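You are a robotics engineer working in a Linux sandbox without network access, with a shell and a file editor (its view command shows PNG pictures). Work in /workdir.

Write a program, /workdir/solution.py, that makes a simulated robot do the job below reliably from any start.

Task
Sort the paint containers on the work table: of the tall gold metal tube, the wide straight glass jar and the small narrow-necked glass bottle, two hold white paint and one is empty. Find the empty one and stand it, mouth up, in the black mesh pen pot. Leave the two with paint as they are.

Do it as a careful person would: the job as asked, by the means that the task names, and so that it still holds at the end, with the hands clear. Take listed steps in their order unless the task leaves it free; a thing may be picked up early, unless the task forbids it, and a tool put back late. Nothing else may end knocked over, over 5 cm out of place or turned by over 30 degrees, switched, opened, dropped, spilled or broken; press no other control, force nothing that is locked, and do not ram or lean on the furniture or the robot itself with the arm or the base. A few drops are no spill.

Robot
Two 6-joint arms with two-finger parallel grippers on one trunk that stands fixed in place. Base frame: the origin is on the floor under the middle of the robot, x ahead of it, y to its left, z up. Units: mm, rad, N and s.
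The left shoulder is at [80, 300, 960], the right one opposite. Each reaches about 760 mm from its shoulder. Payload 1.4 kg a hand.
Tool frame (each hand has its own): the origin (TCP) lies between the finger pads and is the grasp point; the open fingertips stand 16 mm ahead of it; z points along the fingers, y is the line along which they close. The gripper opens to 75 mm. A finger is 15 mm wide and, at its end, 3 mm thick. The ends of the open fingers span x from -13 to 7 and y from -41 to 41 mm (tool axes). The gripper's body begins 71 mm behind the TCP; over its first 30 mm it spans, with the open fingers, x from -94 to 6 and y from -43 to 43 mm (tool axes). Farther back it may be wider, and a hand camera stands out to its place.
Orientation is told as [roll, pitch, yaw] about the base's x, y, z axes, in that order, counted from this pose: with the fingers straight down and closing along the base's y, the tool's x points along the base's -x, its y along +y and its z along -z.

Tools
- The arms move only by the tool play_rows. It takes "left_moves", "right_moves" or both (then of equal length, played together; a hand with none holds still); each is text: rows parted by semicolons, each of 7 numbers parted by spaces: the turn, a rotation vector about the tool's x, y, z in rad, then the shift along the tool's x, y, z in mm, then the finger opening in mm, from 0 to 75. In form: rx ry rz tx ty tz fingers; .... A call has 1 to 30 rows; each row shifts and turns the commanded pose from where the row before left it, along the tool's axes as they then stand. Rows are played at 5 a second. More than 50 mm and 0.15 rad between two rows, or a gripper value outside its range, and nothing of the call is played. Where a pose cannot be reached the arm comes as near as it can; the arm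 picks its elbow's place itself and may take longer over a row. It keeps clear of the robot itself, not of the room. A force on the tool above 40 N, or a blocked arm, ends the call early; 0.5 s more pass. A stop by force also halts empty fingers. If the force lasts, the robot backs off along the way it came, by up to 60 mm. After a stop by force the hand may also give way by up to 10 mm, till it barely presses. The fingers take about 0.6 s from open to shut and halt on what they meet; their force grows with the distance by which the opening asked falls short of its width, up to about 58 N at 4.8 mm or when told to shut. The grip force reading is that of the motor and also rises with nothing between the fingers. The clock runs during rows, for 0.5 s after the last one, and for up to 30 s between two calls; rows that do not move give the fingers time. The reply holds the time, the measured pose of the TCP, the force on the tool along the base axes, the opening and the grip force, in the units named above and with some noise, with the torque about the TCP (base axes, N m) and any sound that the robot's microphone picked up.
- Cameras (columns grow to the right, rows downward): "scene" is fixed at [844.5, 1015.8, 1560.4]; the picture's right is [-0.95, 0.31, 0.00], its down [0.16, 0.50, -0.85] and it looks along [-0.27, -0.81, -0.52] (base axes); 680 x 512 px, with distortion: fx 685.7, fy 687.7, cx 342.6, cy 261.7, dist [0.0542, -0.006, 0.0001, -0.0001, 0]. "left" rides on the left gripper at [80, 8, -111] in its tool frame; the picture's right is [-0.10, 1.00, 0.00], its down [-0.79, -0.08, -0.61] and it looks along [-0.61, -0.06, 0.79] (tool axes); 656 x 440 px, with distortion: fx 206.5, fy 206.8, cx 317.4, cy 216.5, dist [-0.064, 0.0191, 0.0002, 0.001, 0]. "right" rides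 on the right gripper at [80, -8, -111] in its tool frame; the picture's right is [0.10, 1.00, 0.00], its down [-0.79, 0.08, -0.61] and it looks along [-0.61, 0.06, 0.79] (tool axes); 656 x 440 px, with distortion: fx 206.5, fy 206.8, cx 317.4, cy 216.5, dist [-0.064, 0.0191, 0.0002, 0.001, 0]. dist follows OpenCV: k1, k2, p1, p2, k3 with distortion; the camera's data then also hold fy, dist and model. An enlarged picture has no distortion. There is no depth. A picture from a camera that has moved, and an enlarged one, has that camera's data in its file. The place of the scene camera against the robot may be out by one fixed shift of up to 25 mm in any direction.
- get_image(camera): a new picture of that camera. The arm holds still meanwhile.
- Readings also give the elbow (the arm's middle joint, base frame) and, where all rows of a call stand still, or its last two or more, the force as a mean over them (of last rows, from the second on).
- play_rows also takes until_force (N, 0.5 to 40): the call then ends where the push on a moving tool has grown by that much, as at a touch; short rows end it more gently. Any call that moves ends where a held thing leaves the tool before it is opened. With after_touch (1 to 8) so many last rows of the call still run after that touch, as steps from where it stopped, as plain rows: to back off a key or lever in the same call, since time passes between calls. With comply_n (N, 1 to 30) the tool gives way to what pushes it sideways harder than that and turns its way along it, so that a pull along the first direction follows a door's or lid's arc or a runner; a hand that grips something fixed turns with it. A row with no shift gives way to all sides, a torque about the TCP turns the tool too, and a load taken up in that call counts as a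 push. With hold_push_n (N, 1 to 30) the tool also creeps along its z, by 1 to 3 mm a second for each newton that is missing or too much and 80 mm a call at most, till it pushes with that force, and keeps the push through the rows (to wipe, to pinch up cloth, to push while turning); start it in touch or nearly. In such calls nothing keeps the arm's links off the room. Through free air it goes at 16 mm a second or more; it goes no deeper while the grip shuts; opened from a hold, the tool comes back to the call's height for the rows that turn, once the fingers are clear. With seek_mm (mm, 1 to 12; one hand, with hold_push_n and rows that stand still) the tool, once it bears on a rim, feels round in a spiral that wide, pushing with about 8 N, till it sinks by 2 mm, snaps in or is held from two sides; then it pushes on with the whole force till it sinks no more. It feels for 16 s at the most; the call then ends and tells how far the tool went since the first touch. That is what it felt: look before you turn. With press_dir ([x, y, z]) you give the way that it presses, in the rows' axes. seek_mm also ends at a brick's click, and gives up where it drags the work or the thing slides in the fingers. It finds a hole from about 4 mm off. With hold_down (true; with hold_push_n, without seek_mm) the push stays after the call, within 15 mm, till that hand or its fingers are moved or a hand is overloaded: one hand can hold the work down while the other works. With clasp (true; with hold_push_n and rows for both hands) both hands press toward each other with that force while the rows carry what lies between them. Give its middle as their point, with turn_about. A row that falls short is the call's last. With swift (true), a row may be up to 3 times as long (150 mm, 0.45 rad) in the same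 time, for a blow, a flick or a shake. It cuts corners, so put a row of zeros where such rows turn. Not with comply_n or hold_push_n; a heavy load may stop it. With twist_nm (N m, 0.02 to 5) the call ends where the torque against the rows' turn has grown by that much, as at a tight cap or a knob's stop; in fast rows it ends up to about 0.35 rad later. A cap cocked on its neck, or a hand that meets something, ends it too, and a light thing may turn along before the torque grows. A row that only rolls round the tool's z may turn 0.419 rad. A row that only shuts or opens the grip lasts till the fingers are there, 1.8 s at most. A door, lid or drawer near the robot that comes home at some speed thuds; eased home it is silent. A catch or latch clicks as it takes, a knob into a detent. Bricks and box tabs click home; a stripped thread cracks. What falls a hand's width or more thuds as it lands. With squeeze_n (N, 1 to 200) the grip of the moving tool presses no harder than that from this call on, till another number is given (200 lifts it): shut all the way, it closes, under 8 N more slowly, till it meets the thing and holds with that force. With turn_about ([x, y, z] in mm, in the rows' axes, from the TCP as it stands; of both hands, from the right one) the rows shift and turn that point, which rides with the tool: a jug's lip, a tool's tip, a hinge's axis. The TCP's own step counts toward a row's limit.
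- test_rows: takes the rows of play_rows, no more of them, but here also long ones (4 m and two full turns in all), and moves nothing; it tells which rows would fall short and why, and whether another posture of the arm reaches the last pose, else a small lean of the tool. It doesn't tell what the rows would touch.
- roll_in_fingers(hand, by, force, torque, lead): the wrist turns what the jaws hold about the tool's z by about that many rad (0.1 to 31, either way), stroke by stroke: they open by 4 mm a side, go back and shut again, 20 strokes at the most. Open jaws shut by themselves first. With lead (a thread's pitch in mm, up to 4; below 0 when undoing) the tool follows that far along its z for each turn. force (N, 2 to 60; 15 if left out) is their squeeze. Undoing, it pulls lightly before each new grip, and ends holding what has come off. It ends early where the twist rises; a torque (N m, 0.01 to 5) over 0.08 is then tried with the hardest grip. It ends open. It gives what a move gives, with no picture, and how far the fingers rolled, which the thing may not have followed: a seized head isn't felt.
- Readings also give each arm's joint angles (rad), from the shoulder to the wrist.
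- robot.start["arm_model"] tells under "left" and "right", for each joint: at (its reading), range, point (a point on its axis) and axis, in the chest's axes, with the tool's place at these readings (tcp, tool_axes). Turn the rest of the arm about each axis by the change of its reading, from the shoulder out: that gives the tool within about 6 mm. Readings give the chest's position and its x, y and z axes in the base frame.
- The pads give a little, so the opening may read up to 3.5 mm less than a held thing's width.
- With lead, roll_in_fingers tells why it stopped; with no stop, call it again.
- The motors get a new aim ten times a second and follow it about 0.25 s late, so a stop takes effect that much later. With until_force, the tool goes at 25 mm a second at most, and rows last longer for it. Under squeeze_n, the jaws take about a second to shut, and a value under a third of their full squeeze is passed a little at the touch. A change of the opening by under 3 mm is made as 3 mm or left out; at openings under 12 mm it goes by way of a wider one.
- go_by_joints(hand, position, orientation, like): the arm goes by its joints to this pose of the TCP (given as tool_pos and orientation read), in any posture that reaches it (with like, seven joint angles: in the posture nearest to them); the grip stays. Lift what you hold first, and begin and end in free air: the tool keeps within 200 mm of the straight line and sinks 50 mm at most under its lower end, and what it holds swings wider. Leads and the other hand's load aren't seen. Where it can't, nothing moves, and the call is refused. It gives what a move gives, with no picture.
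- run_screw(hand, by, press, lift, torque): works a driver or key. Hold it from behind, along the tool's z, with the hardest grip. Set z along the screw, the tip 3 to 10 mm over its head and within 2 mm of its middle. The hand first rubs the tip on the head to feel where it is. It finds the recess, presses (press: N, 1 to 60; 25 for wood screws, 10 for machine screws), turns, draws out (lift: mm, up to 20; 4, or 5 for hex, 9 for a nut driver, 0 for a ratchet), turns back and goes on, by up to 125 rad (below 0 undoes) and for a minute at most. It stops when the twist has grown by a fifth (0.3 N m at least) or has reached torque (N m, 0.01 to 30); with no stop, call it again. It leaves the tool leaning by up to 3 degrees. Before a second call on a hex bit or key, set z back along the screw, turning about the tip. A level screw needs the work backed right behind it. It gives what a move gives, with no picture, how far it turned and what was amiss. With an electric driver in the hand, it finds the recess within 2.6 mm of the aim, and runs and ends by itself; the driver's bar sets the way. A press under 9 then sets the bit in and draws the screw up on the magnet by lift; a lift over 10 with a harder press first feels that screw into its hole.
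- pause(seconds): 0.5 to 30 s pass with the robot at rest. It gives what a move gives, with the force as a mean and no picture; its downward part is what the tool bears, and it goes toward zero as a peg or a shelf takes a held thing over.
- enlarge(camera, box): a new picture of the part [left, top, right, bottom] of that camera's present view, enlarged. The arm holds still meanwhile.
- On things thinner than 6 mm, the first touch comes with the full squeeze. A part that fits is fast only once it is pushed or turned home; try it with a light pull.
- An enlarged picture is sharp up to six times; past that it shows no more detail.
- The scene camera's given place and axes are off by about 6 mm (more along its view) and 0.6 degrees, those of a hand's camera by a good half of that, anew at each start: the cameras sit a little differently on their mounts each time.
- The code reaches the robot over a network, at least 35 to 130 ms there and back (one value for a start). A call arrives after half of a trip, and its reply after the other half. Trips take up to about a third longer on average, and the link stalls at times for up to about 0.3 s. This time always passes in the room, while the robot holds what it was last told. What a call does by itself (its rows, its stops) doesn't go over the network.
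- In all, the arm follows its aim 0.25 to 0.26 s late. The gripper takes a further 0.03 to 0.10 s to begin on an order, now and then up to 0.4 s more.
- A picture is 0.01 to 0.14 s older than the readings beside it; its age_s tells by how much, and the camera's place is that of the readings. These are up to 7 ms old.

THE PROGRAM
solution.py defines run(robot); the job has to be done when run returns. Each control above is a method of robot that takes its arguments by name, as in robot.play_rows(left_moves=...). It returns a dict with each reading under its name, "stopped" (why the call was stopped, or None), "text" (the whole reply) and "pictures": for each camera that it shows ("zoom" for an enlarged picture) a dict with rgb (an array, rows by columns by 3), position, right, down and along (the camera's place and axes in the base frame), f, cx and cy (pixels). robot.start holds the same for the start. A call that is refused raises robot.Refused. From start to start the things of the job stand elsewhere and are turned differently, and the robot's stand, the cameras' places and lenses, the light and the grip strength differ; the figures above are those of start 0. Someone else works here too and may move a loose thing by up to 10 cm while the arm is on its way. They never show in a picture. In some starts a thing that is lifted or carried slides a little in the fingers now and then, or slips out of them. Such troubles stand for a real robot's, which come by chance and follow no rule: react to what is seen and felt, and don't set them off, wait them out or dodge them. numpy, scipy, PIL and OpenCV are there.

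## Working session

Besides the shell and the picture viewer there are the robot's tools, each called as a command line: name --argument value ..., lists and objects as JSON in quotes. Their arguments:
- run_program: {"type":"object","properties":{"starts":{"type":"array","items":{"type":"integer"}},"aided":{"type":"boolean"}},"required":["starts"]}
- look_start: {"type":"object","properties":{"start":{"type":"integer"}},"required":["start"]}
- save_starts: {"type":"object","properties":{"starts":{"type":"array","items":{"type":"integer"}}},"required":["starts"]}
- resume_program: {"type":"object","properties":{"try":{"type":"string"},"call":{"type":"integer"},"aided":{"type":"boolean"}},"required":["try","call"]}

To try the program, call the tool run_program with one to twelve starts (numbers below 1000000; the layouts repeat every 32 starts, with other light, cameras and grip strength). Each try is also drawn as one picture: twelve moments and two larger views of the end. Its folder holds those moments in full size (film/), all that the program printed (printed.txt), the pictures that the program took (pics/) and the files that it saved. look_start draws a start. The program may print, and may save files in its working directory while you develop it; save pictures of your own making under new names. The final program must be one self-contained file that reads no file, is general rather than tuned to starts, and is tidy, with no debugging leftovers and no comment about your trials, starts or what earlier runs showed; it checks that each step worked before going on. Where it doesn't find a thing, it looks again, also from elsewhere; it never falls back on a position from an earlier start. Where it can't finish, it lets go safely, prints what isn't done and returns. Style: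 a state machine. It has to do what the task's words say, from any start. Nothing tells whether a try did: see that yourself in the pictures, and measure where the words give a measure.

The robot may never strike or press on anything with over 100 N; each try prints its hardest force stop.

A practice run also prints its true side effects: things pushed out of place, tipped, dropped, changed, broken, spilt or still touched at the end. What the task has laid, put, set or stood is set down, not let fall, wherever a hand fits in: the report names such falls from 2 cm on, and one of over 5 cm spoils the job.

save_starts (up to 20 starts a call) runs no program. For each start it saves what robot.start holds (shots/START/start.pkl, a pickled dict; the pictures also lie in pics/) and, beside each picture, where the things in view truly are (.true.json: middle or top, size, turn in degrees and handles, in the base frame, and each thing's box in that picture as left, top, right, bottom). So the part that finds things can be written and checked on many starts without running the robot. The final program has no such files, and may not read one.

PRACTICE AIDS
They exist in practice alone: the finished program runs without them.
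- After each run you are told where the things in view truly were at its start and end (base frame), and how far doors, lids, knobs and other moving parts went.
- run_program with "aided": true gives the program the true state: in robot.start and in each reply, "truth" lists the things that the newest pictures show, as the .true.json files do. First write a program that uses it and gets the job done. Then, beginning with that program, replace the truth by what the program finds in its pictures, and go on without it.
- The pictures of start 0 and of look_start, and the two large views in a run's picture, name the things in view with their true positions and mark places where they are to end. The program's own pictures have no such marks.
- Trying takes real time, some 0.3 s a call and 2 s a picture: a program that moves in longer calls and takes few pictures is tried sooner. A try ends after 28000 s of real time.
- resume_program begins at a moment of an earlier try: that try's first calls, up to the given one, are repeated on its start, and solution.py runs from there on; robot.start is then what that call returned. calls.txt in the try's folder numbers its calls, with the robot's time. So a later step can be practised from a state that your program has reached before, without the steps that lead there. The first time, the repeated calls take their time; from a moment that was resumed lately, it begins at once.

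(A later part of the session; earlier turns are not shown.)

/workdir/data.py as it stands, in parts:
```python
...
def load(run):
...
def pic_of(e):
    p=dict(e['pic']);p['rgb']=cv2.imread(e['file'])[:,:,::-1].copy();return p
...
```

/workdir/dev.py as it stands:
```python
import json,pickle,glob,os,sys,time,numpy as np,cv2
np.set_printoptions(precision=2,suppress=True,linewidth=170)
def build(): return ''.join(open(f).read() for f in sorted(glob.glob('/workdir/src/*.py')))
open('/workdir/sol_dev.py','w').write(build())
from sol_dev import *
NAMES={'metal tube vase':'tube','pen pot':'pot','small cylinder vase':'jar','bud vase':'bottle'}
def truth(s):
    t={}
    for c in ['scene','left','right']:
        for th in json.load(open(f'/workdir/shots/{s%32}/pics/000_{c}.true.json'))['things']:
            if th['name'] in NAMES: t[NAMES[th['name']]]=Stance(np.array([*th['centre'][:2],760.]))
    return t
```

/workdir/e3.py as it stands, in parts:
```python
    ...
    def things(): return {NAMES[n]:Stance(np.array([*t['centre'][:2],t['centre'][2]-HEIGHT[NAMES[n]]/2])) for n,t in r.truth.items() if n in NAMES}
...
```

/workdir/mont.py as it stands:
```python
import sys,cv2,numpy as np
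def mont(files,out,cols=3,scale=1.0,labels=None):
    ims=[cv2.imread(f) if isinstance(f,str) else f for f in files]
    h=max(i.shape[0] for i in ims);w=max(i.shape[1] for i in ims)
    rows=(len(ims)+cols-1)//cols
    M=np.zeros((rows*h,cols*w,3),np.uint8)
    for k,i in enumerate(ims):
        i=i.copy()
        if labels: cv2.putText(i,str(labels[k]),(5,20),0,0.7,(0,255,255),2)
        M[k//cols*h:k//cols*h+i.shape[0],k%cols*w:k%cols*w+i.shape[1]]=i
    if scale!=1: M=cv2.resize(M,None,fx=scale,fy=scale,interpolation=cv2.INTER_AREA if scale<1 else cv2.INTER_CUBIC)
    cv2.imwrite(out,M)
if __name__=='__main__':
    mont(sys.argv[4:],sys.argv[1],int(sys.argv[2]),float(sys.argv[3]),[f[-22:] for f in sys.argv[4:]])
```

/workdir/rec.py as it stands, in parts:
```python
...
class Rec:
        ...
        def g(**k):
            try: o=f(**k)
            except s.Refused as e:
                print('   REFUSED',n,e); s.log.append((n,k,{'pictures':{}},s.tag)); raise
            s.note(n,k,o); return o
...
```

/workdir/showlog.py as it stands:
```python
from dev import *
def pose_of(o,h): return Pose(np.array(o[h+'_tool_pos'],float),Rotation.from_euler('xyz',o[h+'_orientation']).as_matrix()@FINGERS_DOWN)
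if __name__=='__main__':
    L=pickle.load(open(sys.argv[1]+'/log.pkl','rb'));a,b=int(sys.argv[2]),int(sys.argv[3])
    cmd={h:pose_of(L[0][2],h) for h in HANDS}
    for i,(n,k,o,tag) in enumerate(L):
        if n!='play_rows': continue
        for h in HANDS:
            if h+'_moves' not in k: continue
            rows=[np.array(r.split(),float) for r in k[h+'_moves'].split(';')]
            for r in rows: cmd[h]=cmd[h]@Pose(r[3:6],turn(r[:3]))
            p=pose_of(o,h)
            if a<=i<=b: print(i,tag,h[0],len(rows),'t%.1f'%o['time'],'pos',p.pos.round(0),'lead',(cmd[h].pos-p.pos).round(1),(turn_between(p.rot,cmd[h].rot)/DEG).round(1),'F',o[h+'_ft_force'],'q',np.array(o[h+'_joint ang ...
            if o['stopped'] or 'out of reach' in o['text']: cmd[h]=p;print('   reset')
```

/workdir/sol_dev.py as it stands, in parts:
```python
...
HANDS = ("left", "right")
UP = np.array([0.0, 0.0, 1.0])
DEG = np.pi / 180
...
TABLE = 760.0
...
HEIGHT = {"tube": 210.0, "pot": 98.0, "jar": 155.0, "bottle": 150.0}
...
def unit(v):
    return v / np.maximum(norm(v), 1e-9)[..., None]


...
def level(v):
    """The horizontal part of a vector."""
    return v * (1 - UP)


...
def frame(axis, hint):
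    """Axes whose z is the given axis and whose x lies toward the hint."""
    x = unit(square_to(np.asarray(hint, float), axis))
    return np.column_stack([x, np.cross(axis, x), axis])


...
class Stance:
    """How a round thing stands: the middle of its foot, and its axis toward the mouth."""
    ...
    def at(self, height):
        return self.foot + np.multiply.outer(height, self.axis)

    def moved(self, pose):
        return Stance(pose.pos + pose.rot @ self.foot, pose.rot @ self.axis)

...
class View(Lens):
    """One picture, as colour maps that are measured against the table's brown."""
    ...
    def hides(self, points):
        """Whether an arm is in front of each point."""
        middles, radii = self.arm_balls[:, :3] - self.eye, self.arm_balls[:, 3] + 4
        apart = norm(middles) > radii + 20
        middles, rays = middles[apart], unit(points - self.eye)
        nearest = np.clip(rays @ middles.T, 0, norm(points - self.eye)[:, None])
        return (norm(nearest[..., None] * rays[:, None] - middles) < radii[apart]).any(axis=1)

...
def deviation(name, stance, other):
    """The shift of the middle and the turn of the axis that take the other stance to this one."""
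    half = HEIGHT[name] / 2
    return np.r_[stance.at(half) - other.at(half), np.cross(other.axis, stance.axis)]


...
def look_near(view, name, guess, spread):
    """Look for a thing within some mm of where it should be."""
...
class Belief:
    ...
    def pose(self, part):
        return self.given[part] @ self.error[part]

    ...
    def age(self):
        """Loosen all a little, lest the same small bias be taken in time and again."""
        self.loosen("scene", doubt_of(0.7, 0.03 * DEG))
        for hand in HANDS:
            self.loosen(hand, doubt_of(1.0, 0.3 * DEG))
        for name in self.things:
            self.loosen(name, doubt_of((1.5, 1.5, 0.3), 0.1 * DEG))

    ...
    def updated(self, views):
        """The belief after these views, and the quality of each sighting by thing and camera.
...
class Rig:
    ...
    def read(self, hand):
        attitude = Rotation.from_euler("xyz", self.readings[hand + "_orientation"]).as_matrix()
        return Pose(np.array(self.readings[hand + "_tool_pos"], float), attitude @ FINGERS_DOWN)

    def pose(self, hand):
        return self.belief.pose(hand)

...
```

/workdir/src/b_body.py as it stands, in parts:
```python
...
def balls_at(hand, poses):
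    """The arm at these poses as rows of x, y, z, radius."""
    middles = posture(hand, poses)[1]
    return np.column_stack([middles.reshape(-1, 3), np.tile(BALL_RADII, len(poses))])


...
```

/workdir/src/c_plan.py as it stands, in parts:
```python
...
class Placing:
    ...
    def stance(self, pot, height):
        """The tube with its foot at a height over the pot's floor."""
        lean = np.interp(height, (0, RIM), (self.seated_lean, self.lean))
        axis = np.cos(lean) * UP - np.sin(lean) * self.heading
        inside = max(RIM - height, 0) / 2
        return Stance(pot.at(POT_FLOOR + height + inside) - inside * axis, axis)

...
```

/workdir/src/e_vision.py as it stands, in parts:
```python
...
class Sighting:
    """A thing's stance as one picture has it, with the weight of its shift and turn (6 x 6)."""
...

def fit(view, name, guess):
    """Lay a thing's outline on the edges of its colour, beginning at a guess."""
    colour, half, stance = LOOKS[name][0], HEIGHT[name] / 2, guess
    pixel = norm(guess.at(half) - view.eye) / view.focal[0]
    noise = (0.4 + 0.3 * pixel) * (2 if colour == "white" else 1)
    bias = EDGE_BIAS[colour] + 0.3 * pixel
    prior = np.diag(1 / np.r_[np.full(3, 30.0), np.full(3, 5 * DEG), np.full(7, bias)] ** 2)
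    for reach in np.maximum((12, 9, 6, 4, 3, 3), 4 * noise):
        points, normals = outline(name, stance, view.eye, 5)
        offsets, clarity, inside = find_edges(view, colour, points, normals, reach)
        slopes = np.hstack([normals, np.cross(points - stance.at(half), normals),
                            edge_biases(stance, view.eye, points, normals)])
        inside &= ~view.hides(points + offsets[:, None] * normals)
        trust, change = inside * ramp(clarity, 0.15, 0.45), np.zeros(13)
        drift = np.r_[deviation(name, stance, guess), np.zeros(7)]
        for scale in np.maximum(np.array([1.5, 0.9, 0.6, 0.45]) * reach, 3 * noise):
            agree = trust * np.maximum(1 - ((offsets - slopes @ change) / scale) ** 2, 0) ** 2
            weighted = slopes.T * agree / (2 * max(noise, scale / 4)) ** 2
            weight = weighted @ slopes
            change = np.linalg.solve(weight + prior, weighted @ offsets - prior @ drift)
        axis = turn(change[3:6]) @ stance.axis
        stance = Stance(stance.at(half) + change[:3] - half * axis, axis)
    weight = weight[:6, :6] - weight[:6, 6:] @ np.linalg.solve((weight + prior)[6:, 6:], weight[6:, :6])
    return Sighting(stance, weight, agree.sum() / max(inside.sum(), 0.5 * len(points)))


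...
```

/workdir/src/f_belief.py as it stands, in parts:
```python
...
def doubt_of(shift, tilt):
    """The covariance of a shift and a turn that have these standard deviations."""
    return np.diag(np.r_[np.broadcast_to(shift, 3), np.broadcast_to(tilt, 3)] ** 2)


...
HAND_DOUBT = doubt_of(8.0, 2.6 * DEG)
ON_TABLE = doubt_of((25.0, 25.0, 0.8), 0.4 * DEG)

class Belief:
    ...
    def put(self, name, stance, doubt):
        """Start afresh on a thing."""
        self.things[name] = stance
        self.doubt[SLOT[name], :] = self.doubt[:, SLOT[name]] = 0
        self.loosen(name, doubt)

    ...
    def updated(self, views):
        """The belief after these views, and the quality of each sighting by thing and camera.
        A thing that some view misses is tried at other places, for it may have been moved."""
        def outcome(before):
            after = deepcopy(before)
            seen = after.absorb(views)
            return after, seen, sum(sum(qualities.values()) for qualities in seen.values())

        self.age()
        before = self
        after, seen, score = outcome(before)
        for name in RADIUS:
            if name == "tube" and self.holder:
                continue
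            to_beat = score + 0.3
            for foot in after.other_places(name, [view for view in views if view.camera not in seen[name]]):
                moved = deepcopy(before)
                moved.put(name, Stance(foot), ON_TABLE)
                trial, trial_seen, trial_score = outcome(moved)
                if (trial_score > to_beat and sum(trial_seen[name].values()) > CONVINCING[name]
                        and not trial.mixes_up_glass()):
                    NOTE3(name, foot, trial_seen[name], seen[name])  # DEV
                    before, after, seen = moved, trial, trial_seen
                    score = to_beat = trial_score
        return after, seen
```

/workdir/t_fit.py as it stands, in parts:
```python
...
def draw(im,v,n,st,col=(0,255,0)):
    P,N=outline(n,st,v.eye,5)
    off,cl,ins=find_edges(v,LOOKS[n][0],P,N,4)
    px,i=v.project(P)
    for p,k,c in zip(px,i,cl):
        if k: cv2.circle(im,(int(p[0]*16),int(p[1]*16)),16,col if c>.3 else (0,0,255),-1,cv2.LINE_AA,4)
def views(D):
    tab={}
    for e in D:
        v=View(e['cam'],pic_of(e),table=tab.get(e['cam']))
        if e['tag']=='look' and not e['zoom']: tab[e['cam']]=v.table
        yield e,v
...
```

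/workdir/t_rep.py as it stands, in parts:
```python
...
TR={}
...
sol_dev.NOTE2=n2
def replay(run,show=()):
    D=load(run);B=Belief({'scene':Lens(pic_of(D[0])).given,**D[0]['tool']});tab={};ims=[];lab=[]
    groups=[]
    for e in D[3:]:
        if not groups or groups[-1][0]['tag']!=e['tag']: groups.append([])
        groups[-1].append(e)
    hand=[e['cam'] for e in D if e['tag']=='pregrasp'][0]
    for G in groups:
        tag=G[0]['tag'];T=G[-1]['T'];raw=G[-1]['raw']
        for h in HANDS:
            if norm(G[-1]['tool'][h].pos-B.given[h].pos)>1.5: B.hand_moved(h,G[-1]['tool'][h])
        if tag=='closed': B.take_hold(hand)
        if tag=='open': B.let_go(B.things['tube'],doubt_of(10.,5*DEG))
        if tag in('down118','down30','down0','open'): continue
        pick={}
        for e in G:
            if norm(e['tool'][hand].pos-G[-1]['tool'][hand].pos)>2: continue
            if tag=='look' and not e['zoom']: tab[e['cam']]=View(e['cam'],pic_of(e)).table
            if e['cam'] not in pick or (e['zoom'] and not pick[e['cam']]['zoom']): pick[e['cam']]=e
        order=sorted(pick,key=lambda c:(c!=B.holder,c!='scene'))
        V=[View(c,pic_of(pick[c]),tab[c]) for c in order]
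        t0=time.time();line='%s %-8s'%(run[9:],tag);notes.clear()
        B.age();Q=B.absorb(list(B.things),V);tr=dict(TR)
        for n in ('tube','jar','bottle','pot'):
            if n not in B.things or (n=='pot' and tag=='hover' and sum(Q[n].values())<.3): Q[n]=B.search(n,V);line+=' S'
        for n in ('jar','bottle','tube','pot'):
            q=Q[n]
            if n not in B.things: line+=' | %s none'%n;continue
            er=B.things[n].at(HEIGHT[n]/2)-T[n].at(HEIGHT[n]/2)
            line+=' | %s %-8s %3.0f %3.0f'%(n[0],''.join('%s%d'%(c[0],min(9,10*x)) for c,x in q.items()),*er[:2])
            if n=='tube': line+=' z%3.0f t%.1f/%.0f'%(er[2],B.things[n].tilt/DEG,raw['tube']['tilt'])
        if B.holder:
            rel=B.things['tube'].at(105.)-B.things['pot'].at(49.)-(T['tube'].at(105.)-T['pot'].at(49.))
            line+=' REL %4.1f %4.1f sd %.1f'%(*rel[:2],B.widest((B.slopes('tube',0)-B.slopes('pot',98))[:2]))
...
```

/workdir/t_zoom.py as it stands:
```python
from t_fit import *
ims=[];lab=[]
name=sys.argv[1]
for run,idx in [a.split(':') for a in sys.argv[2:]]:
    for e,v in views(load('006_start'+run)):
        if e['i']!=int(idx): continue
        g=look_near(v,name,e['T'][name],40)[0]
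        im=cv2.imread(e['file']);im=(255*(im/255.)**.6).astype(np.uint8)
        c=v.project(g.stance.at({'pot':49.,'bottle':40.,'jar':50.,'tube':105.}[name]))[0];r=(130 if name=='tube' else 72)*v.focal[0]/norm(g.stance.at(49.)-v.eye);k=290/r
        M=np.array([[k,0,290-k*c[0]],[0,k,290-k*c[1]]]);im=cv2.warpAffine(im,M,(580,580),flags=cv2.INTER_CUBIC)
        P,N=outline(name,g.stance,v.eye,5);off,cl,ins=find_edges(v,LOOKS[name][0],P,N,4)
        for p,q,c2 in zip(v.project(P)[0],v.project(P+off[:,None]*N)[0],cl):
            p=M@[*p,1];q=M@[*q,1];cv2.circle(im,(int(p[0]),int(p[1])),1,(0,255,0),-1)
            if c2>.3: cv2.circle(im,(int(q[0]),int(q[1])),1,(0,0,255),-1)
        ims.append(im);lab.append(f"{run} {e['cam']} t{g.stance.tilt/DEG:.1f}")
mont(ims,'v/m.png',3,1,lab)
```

```bash
cd /workdir; python - <<'E'
s=open('t_fit.py').read()
s=s.replace("View(e['cam'],pic_of(e),table=tab.get(e['cam']))","View(e['cam'],pic_of(e),tab.get(e['cam']),np.zeros((0,4)))")
s=s.replace("if k: cv2.circle(im,(int(p[0]*16),int(p[1]*16)),16,col if c>.3 else (0,0,255),-1,cv2.LINE_AA,4)","if k: cv2.circle(im,(int(p[0]*16),int(p[1]*16)),16,(255,120,0) if h else col if c>.3 else (0,0,255),-1,cv2.LINE_AA,4)").replace("for p,k,c in zip(px,i,cl):","for p,k,c,h in zip(px,i,cl,v.hides(P)):")
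open('t_fit.py','w').write(s)
s=open('t_rep.py').read()
s=s.replace("View(e['cam'],pic_of(e)).table","View(e['cam'],pic_of(e),None,None).table").replace("View(c,pic_of(pick[c]),tab[c])","View(c,pic_of(pick[c]),tab[c],np.vstack([balls_at(h,[B.pose(h)]) for h in HANDS]))")
a=s.index("        B.age()");b=s.index("        for n in ('jar','bottle','tube','pot'):")
s=s[:a]+"        B,Q=B.updated(V);tr=dict(TR)\n"+s[b:]
s=s.replace("def replay","sol_dev.NOTE3=lambda n,foot,new,old: old and print('   PLACE',n,foot,new,old)\ndef replay").replace("*rej,","")
open('t_rep.py','w').write(s)
E
python t_rep.py hover,down70 006_start1 006_start27 006_start36 006_start2 005_start0 005_start23 2>&1 | cut -c1-190
```

```text
   PLACE tube [617.82  63.08 760.  ] {'scene': np.float64(0.9273780226061841), 'left': np.float64(0.6197657802177254), 'right': np.float64(0.5456297803865345)} {'scene': np.float64(0.9271866
1 look     | j s5l8r7    -1   1 | b s6l9r7    -5  -1 | t l6r5      -2  -5 z -0 t0.2/0 | p s7l5r7    -3  -2 3.6s ts w0.01 tl w0.17 br w0.00
1 pregrasp | j s5r6       3   0 | b s7r6      -0  -2 | t l9r7       6  -3 z -0 t0.2/0 | p s7l4r6     2  -3 1.4s ts w0.04
1 half     | j            3  -2 | b l6        -2  -4 | t l9         3  -5 z  0 t0.3/0 | p l7         4  -6 0.1s pl w0.46
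1 grasp    | j            3  -2 | b l4        -2  -5 | t l9         2  -4 z  0 t0.3/0 | p l7         3  -8 0.1s
1 closed   | j s4         3  -3 | b l4s7      -2  -5 | t l7s8       1  -4 z  2 t3.2/3 | p l7s7       1  -7 REL  0.6  2.8 sd 3.2 0.2s
1 lift     | j s3         3  -3 | b s7        -1  -5 | t l8s7       2  -5 z  2 t6.7/7 | p l4s7      -0  -6 REL  2.2  1.3 sd 2.9 0.2s bl w0.10
1 hover    | j s8r6       3  -3 | b s4r5      -1  -4 | t l8s7r7     0  -7 z  3 t6.6/6 | p s6r7       1  -5 REL -1.0 -1.3 sd 1.8 0.2s
1 down70   | j s7r6       3  -3 | b s3r4      -1  -3 | t l8s8r8     2  -5 z  4 t6.1/6 | p s6r6       1  -5 REL  1.1  0.0 sd 1.7 0.2s tr w0.46
1 end      | j r7         4  -3 | b s3r3       0  -3 | t s8l8       2  -5 z  3 t0.5/0 | p s5l4r5     2  -5 1.6s ts w0.45 tr w0.01
   PLACE tube [782.67 -35.   760.  ] {'scene': np.float64(0.6942710675951318), 'left': np.float64(0.7689168394129114), 'right': np.float64(0.6709592914618001)} {'scene': np.float64(0.6952953
   PLACE tube [716.13  -6.37 760.  ] {'scene': np.float64(0.6966712950114864), 'left': np.float64(0.7705749367057323), 'right': np.float64(0.6694738060097956)} {'scene': np.float64(0.6942710
27 look     | j s7l8r8     6   5 | b l9r8       3   2 | t s6l7r6    10   2 z -0 t0.2/0 | p l7r7       7   1 3.8s bs w0.03 bl w0.42 br w0.01
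27 pregrasp | j r5        -3   7 | b s5r8      -4   3 | t s7l9r6     1   3 z  0 t0.1/0 | p s6l4r5    -0   2 0.2s
27 half     | j           -3   6 | b           -5   2 | t l9        -0   2 z  0 t0.1/0 | p l3        -1   2 0.1s
27 grasp    | j           -3   6 | b           -5   2 | t l9         1   0 z  0 t0.2/0 | p           -1   1 0.1s
27 closed   | j s7        -1   6 | b s7        -3   1 | t l7s7      -0   2 z -4 t0.6/1 | p s6        -1   2 REL  0.6 -0.0 sd 2.7 0.2s
27 lift     | j s7        -0   6 | b s7        -2   1 | t l8s7      -2   1 z -0 t5.0/5 | p s6        -1   2 REL -0.6 -0.6 sd 3.5 0.1s
27 hover    | j r6        -2   5 | b s8r8      -4   1 | t l7s6r8    -2   0 z  1 t4.8/5 | p s6r7      -3   0 REL  0.7  0.2 sd 2.7 0.2s
27 down70   | j s4r5      -3   3 | b s6r8      -4   0 | t l7s6r9    -3  -1 z -0 t5.0/6 | p s6r5      -4  -1 REL  1.1  0.3 sd 2.4 0.2s
27 end      | j s7r4      -3  -1 | b           -4  -1 | t s8l7r6    -8  -8 z  7 t1.2/0 | p s6l5r5    -4  -4 0.8s pl w0.19
   PLACE tube [515.32 140.08 760.  ] {'left': np.float64(0.9094959842286828), 'right': np.float64(0.7932092962125386)} {'left': np.float64(0.9077920095706162), 'right': np.float64(0.78794221
36 look     | j l7         6  10 | b l9r8       8   2 | t l9r7       6   3 z  0 t0.2/0 | p l3r5      12   2 3.5s tr w0.17 jr w0.00
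36 pregrasp | j s6         2  10 | b l7r8       4  -0 | t s7l9r5     3   8 z  0 t0.1/0 | p l4r3       9   2 1.0s
36 half     | j            3   9 | b l7         3  -2 | t l9         4   7 z  0 t0.1/0 | p l2         9  -0 0.2s
36 grasp    | j            3   9 | b l5         2  -4 | t l9         4   7 z  0 t0.2/0 | p l3        10  -0 0.1s
36 closed   | j            3   9 | b l5         2  -5 | t l7s6       4   9 z -2 t1.0/1 | p l3        10   1 REL -6.6  8.0 sd 4.0 0.3s
36 lift     | j s5         3   8 | b l4         2  -5 | t l9s7       4   8 z  2 t4.7/5 | p l5         9   1 REL -4.6  6.8 sd 4.4 0.3s
36 hover    | j s8r3       1   6 | b r8        -2  -4 | t l9r8       3   3 z -1 t3.7/3 | p r5         0  -3 REL  2.4  5.9 sd 5.9 0.6s
36 down70   | j s7r3      -0   6 | b r8        -3  -4 | t l9r7       5   5 z -8 t3.3/3 | p r5        -3  -5 REL  7.1 10.7 sd 4.5 0.3s
36 end      | j s7r3       2   6 | b r8        -1  -2 | t l9r6       3   1 z -1 t0.2/0 | p r5        -1  -3 0.4s
   PLACE tube [617.77 125.92 760.  ] {'left': np.float64(0.7665400868880138), 'right': np.float64(0.6332454353002015)} {'left': np.float64(0.7658139469038578), 'right': np.float64(0.62031220
2 look     | j s8l7r6     0   6 | b s3l8r9    -3   3 | t l7r6      -3   4 z -1 t0.3/0 | p s5l4r6     2   2 3.1s bs w0.17
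2 pregrasp | j r6        -2   5 | b s4        -4   4 | t s7l9r7    -3   2 z -0 t0.5/0 | p s7r4      -1   1 0.3s
2 half     | j           -2   5 | b l5        -4   4 | t l9        -3   2 z -0 t0.5/0 | p           -1   0 0.3s jl w0.16
2 grasp    | j           -2   5 | b           -4   4 | t l9        -3   2 z -0 t0.5/0 | p           -1   1 0.2s
2 closed   | j s9        -1   6 | b s9        -3   4 | t l7s4       4  -4 z-20 t2.7/3 | p s6        -0   2 REL  4.0 -6.1 sd 3.5 0.3s js w0.00
2 lift     | j s9        -1   6 | b s9        -4   4 | t l8s8       4  -4 z-12 t2.9/3 | p s6         0   2 REL  3.6 -6.2 sd 5.0 0.2s
   PLACE tube [700.63  61.2  760.  ] {'scene': np.float64(0.7801213774493833), 'left': np.float64(0.7434042396399342)} {'scene': np.float64(0.7650260957807924), 'left': np.float64(0.73151674
   PLACE bottle [ 565.73 -234.53  760.  ] {'scene': np.float64(0.8305677050767049), 'left': np.float64(0.9172168206406103), 'right': np.float64(0.9146887487193786)} {'scene': np.float64(0.82
0 look     | j s8l6r4     5   1 | b s8l9r9     2 -11 | t l7        11  -5 z  0 t0.3/0 | p s3l7r7     3  -8 3.6s ts w0.13 ps w0.47 bs w0.00 bl w0.00
0 pregrasp | j r4         5   1 | b s6         2 -10 | t s8l8r7     6  -5 z  0 t0.2/0 | p s3r6       4  -7 0.6s
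0 half     | j            5   1 | b            3 -10 | t l8         7  -6 z  0 t0.2/0 | p l6         5  -7 0.1s
0 grasp    | j            5   1 | b            3 -10 | t l8         7  -5 z  0 t0.1/0 | p l4         5  -6 0.1s
0 closed   | j s8         6   1 | b            3 -10 | t l8s8       7  -6 z -1 t4.3/4 | p l4s2       4  -6 REL  2.7  0.5 sd 2.2 0.2s
0 lift     | j s8         6   1 | b            3 -10 | t l8s8       7  -6 z -2 t5.1/5 | p l5         4  -6 REL  2.6 -0.8 sd 2.7 0.3s
0 hover    | j r5         6   1 | b s7         0  -7 | t l8s9r7     4  -5 z  1 t5.5/5 | p s5r6       5  -5 REL -0.5  0.4 sd 1.6 0.2s
0 down115  | j s8         6   1 | b s8        -0  -7 | t s7         6  -1 z  2 t5.0/5 | p s4         5  -5 REL  0.6  4.2 sd 4.0 0.1s
0 down107  | j s8         6   1 | b s7        -0  -7 | t s8         6  -3 z -0 t5.9/6 | p s5         5  -6 REL  0.8  2.7 sd 4.5 0.1s
0 down70   | j            6  -0 | b s8         1  -8 | t l8s8r8     5  -4 z  7 t6.5/5 | p s6r6       5  -7 REL  0.4  2.9 sd 1.6 0.2s ts w0.48
0 down35   | j s8         5  -0 | b s9         1  -9 | t s6         5  -5 z  0 t5.7/4 | p s4         4  -7 REL  0.9  2.3 sd 4.3 0.1s
0 down8    | j s8         5  -0 | b s9         2  -8 | t s5         4 -10 z -5 t7.8/4 | p s4         5  -8 REL -1.1 -2.6 sd 5.0 0.1s
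0 down-2   | j s8         5  -0 | b s8         3  -8 | t s5         3 -12 z  2 t8.8/4 | p s5         5  -8 REL -1.6 -3.7 sd 5.9 0.1s
   PLACE tube [653.02  -6.45 760.  ] {'scene': np.float64(0.7596023885703249), 'left': np.float64(0.9041643070437897)} {'left': np.float64(0.8914998481076476)}
0 end      | j            5  -0 | b s8         1  -7 | t s7l9       5  -5 z -4 t0.1/0 | p s5l4r5     4  -7 0.9s
23 look     | j s6l6r4    -8   5 | b s8l9r8    -2   1 | t l8r7      -2   1 z  0 t0.3/0 | p s7l3r5     2   1 3.3s ts w0.12 bl w0.04
23 pregrasp | j           -9   3 | b s8l6      -2  -1 | t s9l9r7    -4  -1 z  0 t0.4/0 | p s6l3r6     3  -0 1.0s ts w0.42
23 half     | j           -9   2 | b l6        -3  -3 | t l9        -4  -2 z  0 t0.5/0 | p l3         4  -1 0.2s
23 grasp    | j           -8   2 | b           -4  -3 | t l8        -4  -3 z  0 t0.5/0 | p l3         4  -1 0.2s
23 closed   | j s6        -7   2 | b l6s8      -5  -4 | t l6s6      -3  -3 z  2 t1.4/2 | p s5         3  -2 REL -6.0 -0.9 sd 3.6 0.2s
23 lift     | j s6        -7   2 | b l4s8      -6  -4 | t l7s6      -1  -2 z -3 t5.9/6 | p s6         2  -1 REL -3.4 -1.3 sd 4.0 0.2s
23 hover    | j           -8   1 | b s5        -6  -3 | t l6s8r9    -3  -2 z  0 t7.6/6 | p s5r6      -0  -2 REL -2.4 -0.4 sd 2.0 0.6s bs w0.00
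23 down115  | j s6        -7   1 | b s8        -5  -1 | t s6        -2  -4 z  1 t8.8/6 | p s4        -1  -2 REL -0.8 -2.1 sd 3.9 0.1s
23 down107  | j s6        -7   1 | b s8        -5  -1 | t s6        -4  -4 z -0 t8.8/7 | p s4        -1  -3 REL -2.5 -1.6 sd 4.2 0.1s
23 down70   | j           -8   1 | b s8        -5   0 | t l6s8r8    -1  -2 z  6 t4.9/5 | p s6r6      -3  -3 REL  1.9  1.1 sd 2.0 0.5s ps w0.48 bs w0.00
23 down35   | j s6        -8   0 | b s8        -5   0 | t s6        -2  -4 z  5 t1.2/2 | p s4        -3  -3 REL  1.4 -0.1 sd 4.0 0.1s
23 down8    | j s6        -7  -0 | b           -5  -0 | t s5         4  -3 z 12 t1.7/1 | p s4        -3  -4 REL  7.7  0.9 sd 5.3 0.2s
```

```bash
cd /workdir; cat > t_res.py <<'E'
from t_fit import *
# whitened residual of single sightings against the truth, with the camera's own error taken out
for run,idx,name in [('1',15,'tube'),('1',3,'tube'),('4',63,'tube'),('8',15,'tube'),('27',15,'tube'),('20',15,'tube'),('1',16,'pot'),('4',16,'pot'),('8',16,'pot'),('27',16,'pot'),('1',64,'tube')]:
    for e,v in views(load('006_start'+run)):
        if e['i']!=idx: continue
        T=e['T'][name];g=look_near(v,name,T,40)[0];ray=unit(T.at(HEIGHT[name]/2)-v.eye)
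        F=frame(ray,UP);R=block_diag(F,F);d=R.T@deviation(name,g.stance,T);W=R.T@g.weight@R
        C=np.linalg.inv(W+np.diag([1e-5]*3+[1]*3)+1e6*np.outer(*[R.T@np.r_[0,0,0,g.stance.axis]]*2));sd=np.sqrt(np.diag(C));k=np.r_[1,1,1,[1/DEG]*3]
        print(run,idx,name,e['cam'],'d(up,side,depth,turn up,side,ray)',d*k,'sd',sd*k)
E
python t_res.py
```

```text
1 15 tube scene d(up,side,depth,turn up,side,ray) [ 5.23 13.05 -0.9  -0.02 -1.75 -0.02] sd [0.97 0.46 5.34 0.16 0.6  0.21]
1 3 tube scene d(up,side,depth,turn up,side,ray) [ 5.73 13.17 25.15  0.01 -3.92  0.02] sd [1.13 0.54 6.84 0.18 0.8  0.26]
8 15 tube scene d(up,side,depth,turn up,side,ray) [ 0.2  -7.64  1.51 -0.38  0.09 -0.18] sd [3.45 0.5  8.26 0.27 1.98 0.13]
27 15 tube scene d(up,side,depth,turn up,side,ray) [15.79  4.55  1.32 -0.03 -0.45 -0.02] sd [1.   0.46 8.16 0.21 0.64 0.16]
20 15 tube scene d(up,side,depth,turn up,side,ray) [32.96  7.02 -3.5  -0.22  0.48 -0.32] sd [0.99 0.46 8.93 0.16 0.71 0.21]
1 16 pot scene d(up,side,depth,turn up,side,ray) [  2.35  10.9  -11.39  -0.12   0.7   -0.14] sd [1.09 0.54 3.62 0.23 0.2  0.27]
4 16 pot scene d(up,side,depth,turn up,side,ray) [ 5.59  6.59 -4.35 -0.14  0.65 -0.09] sd [1.1  0.54 2.67 0.41 0.27 0.26]
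8 16 pot scene d(up,side,depth,turn up,side,ray) [ 0.39 -8.07 -0.32 -0.03  0.36 -0.03] sd [1.09 0.54 3.47 0.35 0.23 0.28]
27 16 pot scene d(up,side,depth,turn up,side,ray) [14.67  6.27 -5.75 -0.38  1.13 -0.21] sd [1.11 0.53 3.15 0.45 0.3  0.25]
1 64 tube right d(up,side,depth,turn up,side,ray) [-23.11 -11.08  22.88   1.27  -1.29   2.78] sd [1.09 0.51 2.74 0.14 1.1  0.28]
```

```bash
cd /workdir; python - <<'E'
s=open('src/e_vision.py').read()
s=s.replace('''    return Sighting(stance, weight, agree.sum() / max(inside.sum(), 0.5 * len(points)))
''','''    return Sighting(stance, tempered(weight, half), agree.sum() / max(inside.sum(), 0.5 * len(points)))
''')
s=s.replace('''def fit(view''','''def tempered(weight, half):
    """What an outline tells only faintly, such as distance, is trusted less still."""
    scale = np.outer(*[np.r_[np.ones(3), np.full(3, half)]] * 2)
    strength, modes = np.linalg.eigh(weight / scale)
    strength = np.maximum(strength, 0)
    return (modes * strength ** 2 / (strength + 0.25)) @ modes.T * scale


def fit(view''')
open('src/e_vision.py','w').write(s)
s=open('src/f_belief.py').read()
s=s.replace('''                    before, after, seen = moved, trial, trial_seen
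''','''                    moved.put(name, Stance(level(trial.things[name].foot) + TABLE * UP), ON_TABLE)
                    before, after, seen = moved, trial, trial_seen
''').replace("ON_TABLE = doubt_of((25.0, 25.0, 0.8)","ON_TABLE = doubt_of((35.0, 35.0, 0.8)")
open('src/f_belief.py','w').write(s)
E
sed -i "s/old and print('   PLACE',n,foot,new,old)/old and print('   PLACE',n,foot)/" t_rep.py
python t_rep.py hover,down70 006_start1 006_start4 006_start8 006_start18 006_start20 006_start27 006_start36 005_start0 005_start23 005_start7 2>&1 | grep -E 'look|pregr|hover|down70|end|PLACE' | cut -c1-190
```

```text
   PLACE tube [617.82  63.08 760.  ]
1 look     | j s5l8r7    -1   2 | b s6l9r7    -1   1 | t s9r5       0   0 z  0 t0.2/0 | p s7l4r7     0   1 3.7s tl w0.06 br w0.00
1 pregrasp | j s5r6       3  -3 | b s7r6       1  -3 | t s9l9r7     5  -4 z  1 t0.1/0 | p s7l3r6     4  -3 0.9s
1 hover    | j s8r6       2  -5 | b s4r4       2  -4 | t l8s8r7     2  -5 z  1 t6.4/6 | p s6r7       1  -5 REL  1.6 -0.1 sd 2.0 0.2s
1 down70   | j s7r6       3  -5 | b s3r5       1  -4 | t l8s8r8     4  -4 z  4 t5.7/6 | p s6r6       1  -5 REL  2.9  0.9 sd 1.7 0.2s
1 end      | j r7         2  -4 | b s3r3      -0  -2 | t s7l8       4  -4 z  4 t0.4/0 | p s5l4r5    -0  -4 1.0s tr w0.02
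   PLACE tube [522.56 152.34 760.  ]
4 look     | j s8l8      -2   3 | b s7l9r8    -2   1 | t s8l9r7    -1   0 z -0 t0.2/0 | p s7l4r6    -1   1 3.8s
4 pregrasp | j s7        -0   2 | b s7l7r8    -1   3 | t s9l9r5     0   1 z  0 t0.1/0 | p s7l4r4     1   2 0.6s
4 hover    | j s4r4      -0  -2 | b s7r8      -1   1 | t l7s7r8    -2  -1 z  0 t1.4/1 | p s6r6      -1  -0 REL -0.5 -0.7 sd 1.6 0.2s
4 down70   | j r3        -0  -1 | b s8r8      -1   2 | t l7s6r8    -1  -1 z  4 t0.7/1 | p s5r5      -1  -0 REL  0.1 -0.8 sd 1.6 0.3s tr w0.50
4 end      | j s5r4       0  -2 | b s8r8      -1   3 | t l8r6      -0   0 z -1 t1.0/0 | p s5l5r4    -1   1 0.7s ts w0.02 tr w0.12
8 look     | j s7l9r9     0  -2 | b s8l9r9     0  -4 | t s5l9r4     1  -3 z -0 t0.2/0 | p s5l4r6     4  -5 3.4s bs w0.14
8 pregrasp | j s6l5r6     0  -0 | b s8r8       0  -3 | t s6l9r7     1  -2 z -0 t0.5/0 | p l5r6       5  -3 0.7s jl w0.48
   PLACE bottle [491.52  12.97 760.  ]
8 hover    | j s8r6       3  -1 | b s8r8       4  -2 | t l7r8       0  -8 z  3 t6.4/6 | p s5r7       6  -5 REL -5.4 -2.6 sd 6.3 0.6s ts w0.00 br w0.05
8 down70   | j s6r6       3  -2 | b s7r6       3  -1 | t l7s6r8     3  -8 z  3 t5.5/5 | p s5r6       4  -6 REL -1.6 -2.4 sd 1.7 0.2s
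   PLACE pot [746.24 -92.45 760.  ]
8 end      | j            2  -2 | b s9         1  -2 | t s6l8r7     2  -8 z  4 t0.9/0 | p s5l7r5     2  -6 1.5s pl w0.01 pr w0.41
   PLACE tube [666.22 160.59 760.  ]
   PLACE jar [494.81 126.51 760.  ]
18 look     | j l9r9       3   2 | b l9r9       0   1 | t s4l6r4     3  -2 z -0 t0.2/0 | p s3l6r7     3  -1 3.9s
18 pregrasp | j s5l4r7     2   3 | b r8         0   4 | t l9r9       2  -0 z  0 t0.3/0 | p s3l2r7     3   2 0.6s
18 hover    | j r7         0   2 | b s8r6       1   1 | t l7s7r8     0   1 z -0 t10.0/10 | p s5r8       1  -1 REL -0.6  1.3 sd 1.3 0.3s
18 down70   | j r7         0   1 | b s4r6       0   2 | t l7s5r8    -2   1 z 15 t9.0/9 | p s6r6       0  -0 REL -2.7  1.3 sd 1.1 0.3s
18 end      | j r6        -1  -0 | b r5        -2   2 | t l8r6      -1  -1 z  0 t0.8/0 | p s7l3r6    -1  -1 0.6s
   PLACE pot [724.81 -44.7  760.  ]
   PLACE jar [571.72 240.04 760.  ]
   PLACE jar [555.12 207.43 760.  ]
20 look     | j s9l8r7     0   0 | b s9l9r9     0  -3 | t s7l6       2  -3 z  0 t0.3/0 | p s4l5r7     2  -5 3.5s
20 pregrasp | j s9r7      -1   0 | b r7        -2  -3 | t s8l8r7    -0  -4 z  0 t0.3/0 | p s4r6       1  -5 0.9s
   PLACE pot [793.48 -97.3  760.  ]
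   PLACE pot [771.14 -79.91 760.  ]
20 hover    | j s5r7       2  -4 | b s9r5       2  -5 | t l8s8r8     3  -5 z -0 t10.4/10 | p s5r7       4  -7 REL -0.9  1.2 sd 1.2 0.2s
20 down70   | j s4         2  -4 | b s8r6       2  -6 | t l8s8r8     2  -5 z  3 t8.6/8 | p s5r6       3  -7 REL -0.7  1.9 sd 1.9 0.6s tr w0.16
20 end      | j           -0  -4 | b s9r5      -1  -6 | t s6l9r6     1  -5 z -1 t1.0/0 | p s5l4r5     0  -7 0.6s ts w0.34
   PLACE tube [782.67 -35.   760.  ]
   PLACE tube [716.13  -6.37 760.  ]
27 look     | j s7l8r8     7   7 | b l9r8       3   3 | t s6l7r6    11   4 z -0 t0.2/0 | p l7r6       7   3 3.9s bs w0.30 br w0.11
27 pregrasp | j r5        -4   7 | b s5r8      -5   3 | t s7l9r6    -2   3 z  0 t0.1/0 | p s6l4r5    -2   2 0.3s
27 hover    | j r5        -4   6 | b s8r8      -5   1 | t l7s6r7    -4   0 z  0 t4.7/5 | p s6r7      -4   0 REL  0.4 -0.0 sd 3.0 0.2s
27 down70   | j s4r6      -5   4 | b s5r8      -6   2 | t l7s6r9    -4  -1 z  1 t4.9/6 | p s6r5      -5  -0 REL  0.2 -0.5 sd 2.8 0.2s
27 end      | j s7r4      -3   1 | b           -5   1 | t s8l7r6    -9  -8 z  7 t1.4/0 | p s6l6r5    -4  -3 1.1s
   PLACE tube [515.32 140.08 760.  ]
   PLACE pot [617.51  38.64 760.  ]
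   PLACE jar [512.51 -52.67 760.  ]
36 look     | j l5r5     -65 -254 | bottle none | t l9r7       2  -5 z  0 t0.2/0 | p l3r5       5  -7 3.5s
36 pregrasp | j l5r8     -67 -252 | b s3r4     -23 389 | t s7l9r5     3  -2 z  0 t0.0/0 | p l4r3       5  -7 1.2s
36 hover    | j r5       -71 -252 | b          -23 389 | t l9r8       3  -3 z -1 t3.2/3 | p r5         1 -10 REL  2.9  7.6 sd 8.5 0.9s br w0.00
36 down70   | j r7       -74 -256 | b s5r5      87 282 | t l9r7      -1   0 z -1 t3.5/3 | p r5        -4  -4 REL  2.8  3.9 sd 7.2 0.9s br w0.00
36 end      | j r7       -73 -258 | b s5r5      90 276 | t l9r6       0   1 z -0 t0.4/0 | p r5        -2  -1 0.5s
   PLACE tube [700.63  61.2  760.  ]
   PLACE pot [643.07  20.58 760.  ]
   PLACE bottle [ 562.4  -234.41  760.  ]
0 look     | j s8l6r4     2   0 | b s8l9r9     1  -8 | t s7l7       3  -4 z  0 t0.1/0 | p s3l7r7     1  -5 3.7s bl w0.00
   PLACE pot [682.4  -10.15 760.  ]
0 pregrasp | j r4         4   0 | b s5         4  -8 | t s8l8r8     6  -4 z  0 t0.2/0 | p s3l5r6     5  -4 0.5s
0 hover    | j r5         6   1 | b s7         2  -4 | t l8s9r8     5  -3 z -1 t5.6/5 | p s5r6       6  -3 REL -0.8  0.1 sd 1.7 0.2s
0 down70   | j            6   0 | b s8         2  -5 | t l8s8r8     5  -3 z  6 t6.8/5 | p s6r6       5  -5 REL -0.1  2.5 sd 1.6 0.3s
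   PLACE tube [646.2  -45.89 760.  ]
0 end      | j            5  -1 | b s8         2  -4 | t s7l9r6     5  -5 z -3 t0.1/0 | p s5l4r5     4  -6 0.7s tr w0.32
23 look     | j s6l6r4    -7   1 | b s8l9r8    -2  -1 | t s9l8r7    -2  -2 z -0 t0.3/0 | p s7l3r5    -0  -1 3.3s bl w0.29
23 pregrasp | j           -7  -1 | b s8l6      -2  -2 | t s9l9r7    -3  -3 z  0 t0.3/0 | p s5l3r6     1  -1 1.0s
23 hover    | j           -6  -3 | b s5        -5  -6 | t l6s8r9    -1  -4 z -1 t7.2/6 | p s5r6       0  -4 REL -1.6  0.1 sd 2.3 0.4s
23 down70   | j           -6  -4 | b s8        -5  -3 | t l6s8r7     0  -4 z  6 t4.5/5 | p s6r6      -2  -5 REL  2.9  1.5 sd 2.1 0.5s
   PLACE tube [509.18 -80.7  760.  ]
7 look     | j s8l7r3    -4  -0 | b s9l9r9     1  -9 | t s7l9r9    -2  -7 z  0 t0.3/0 | p s6l5r6     1  -4 3.3s
7 pregrasp | j           -4  -2 | b s9l9       1 -10 | t s8r6l7    -2  -8 z  0 t0.3/0 | p r3l4       2  -5 0.6s jr w0.01
7 hover    | j           -3  -3 | b l8         0  -9 | t r7s8l8     1  -5 z -1 t8.3/8 | p s4l5       1  -4 REL  0.2 -1.0 sd 1.2 0.2s tl w0.46
7 down70   | j           -4  -3 | b l9        -0  -8 | t r7s8l8     1  -3 z  3 t6.6/7 | p s5l5      -1  -3 REL  1.5 -0.5 sd 1.2 0.2s tl w0.21
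   PLACE tube [721.84 -58.91 760.  ]
7 end      | j           -5  -3 | b s6        -2  -4 | t s7r7      -5  -4 z -4 t0.4/0 | p s5r3l5    -3  -2 1.2s ts w0.05
```

```bash
cd /workdir; python t_zoom.py tube 8:39 1:5 1:64 4:63 18:51 20:51; cp v/m.png v/m1.png; python t_zoom.py jar 36:7 4:7 1:7 2:7 20:7 18:3; cp v/m.png v/m2.png; python data.py 006_start8 | grep -E 'hover|down70'; python data.py 006_start18 | grep -E 'down70'; python data.py 006_start4 | grep -E 'end'
```

```text
33 hover left False 206 (440, 656, 3)
34 hover scene False 662 (512, 680, 3)
35 hover right False 206 (440, 656, 3)
36 hover scene True 1024 (513, 680, 3)
37 hover scene True 1897 (513, 680, 3)
38 hover right True 329 (444, 656, 3)
39 hover right True 568 (444, 656, 3)
45 down70 scene False 662 (512, 680, 3)
46 down70 left False 206 (440, 656, 3)
47 down70 scene True 1151 (513, 680, 3)
48 down70 right True 363 (444, 656, 3)
46 down70 scene False 686 (512, 680, 3)
47 down70 left False 206 (440, 656, 3)
48 down70 scene True 1246 (513, 680, 3)
49 down70 right True 362 (444, 656, 3)
56 end left False 206 (440, 656, 3)
57 end scene False 686 (512, 680, 3)
58 end scene True 1295 (513, 680, 3)
59 end right True 428 (444, 656, 3)
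```

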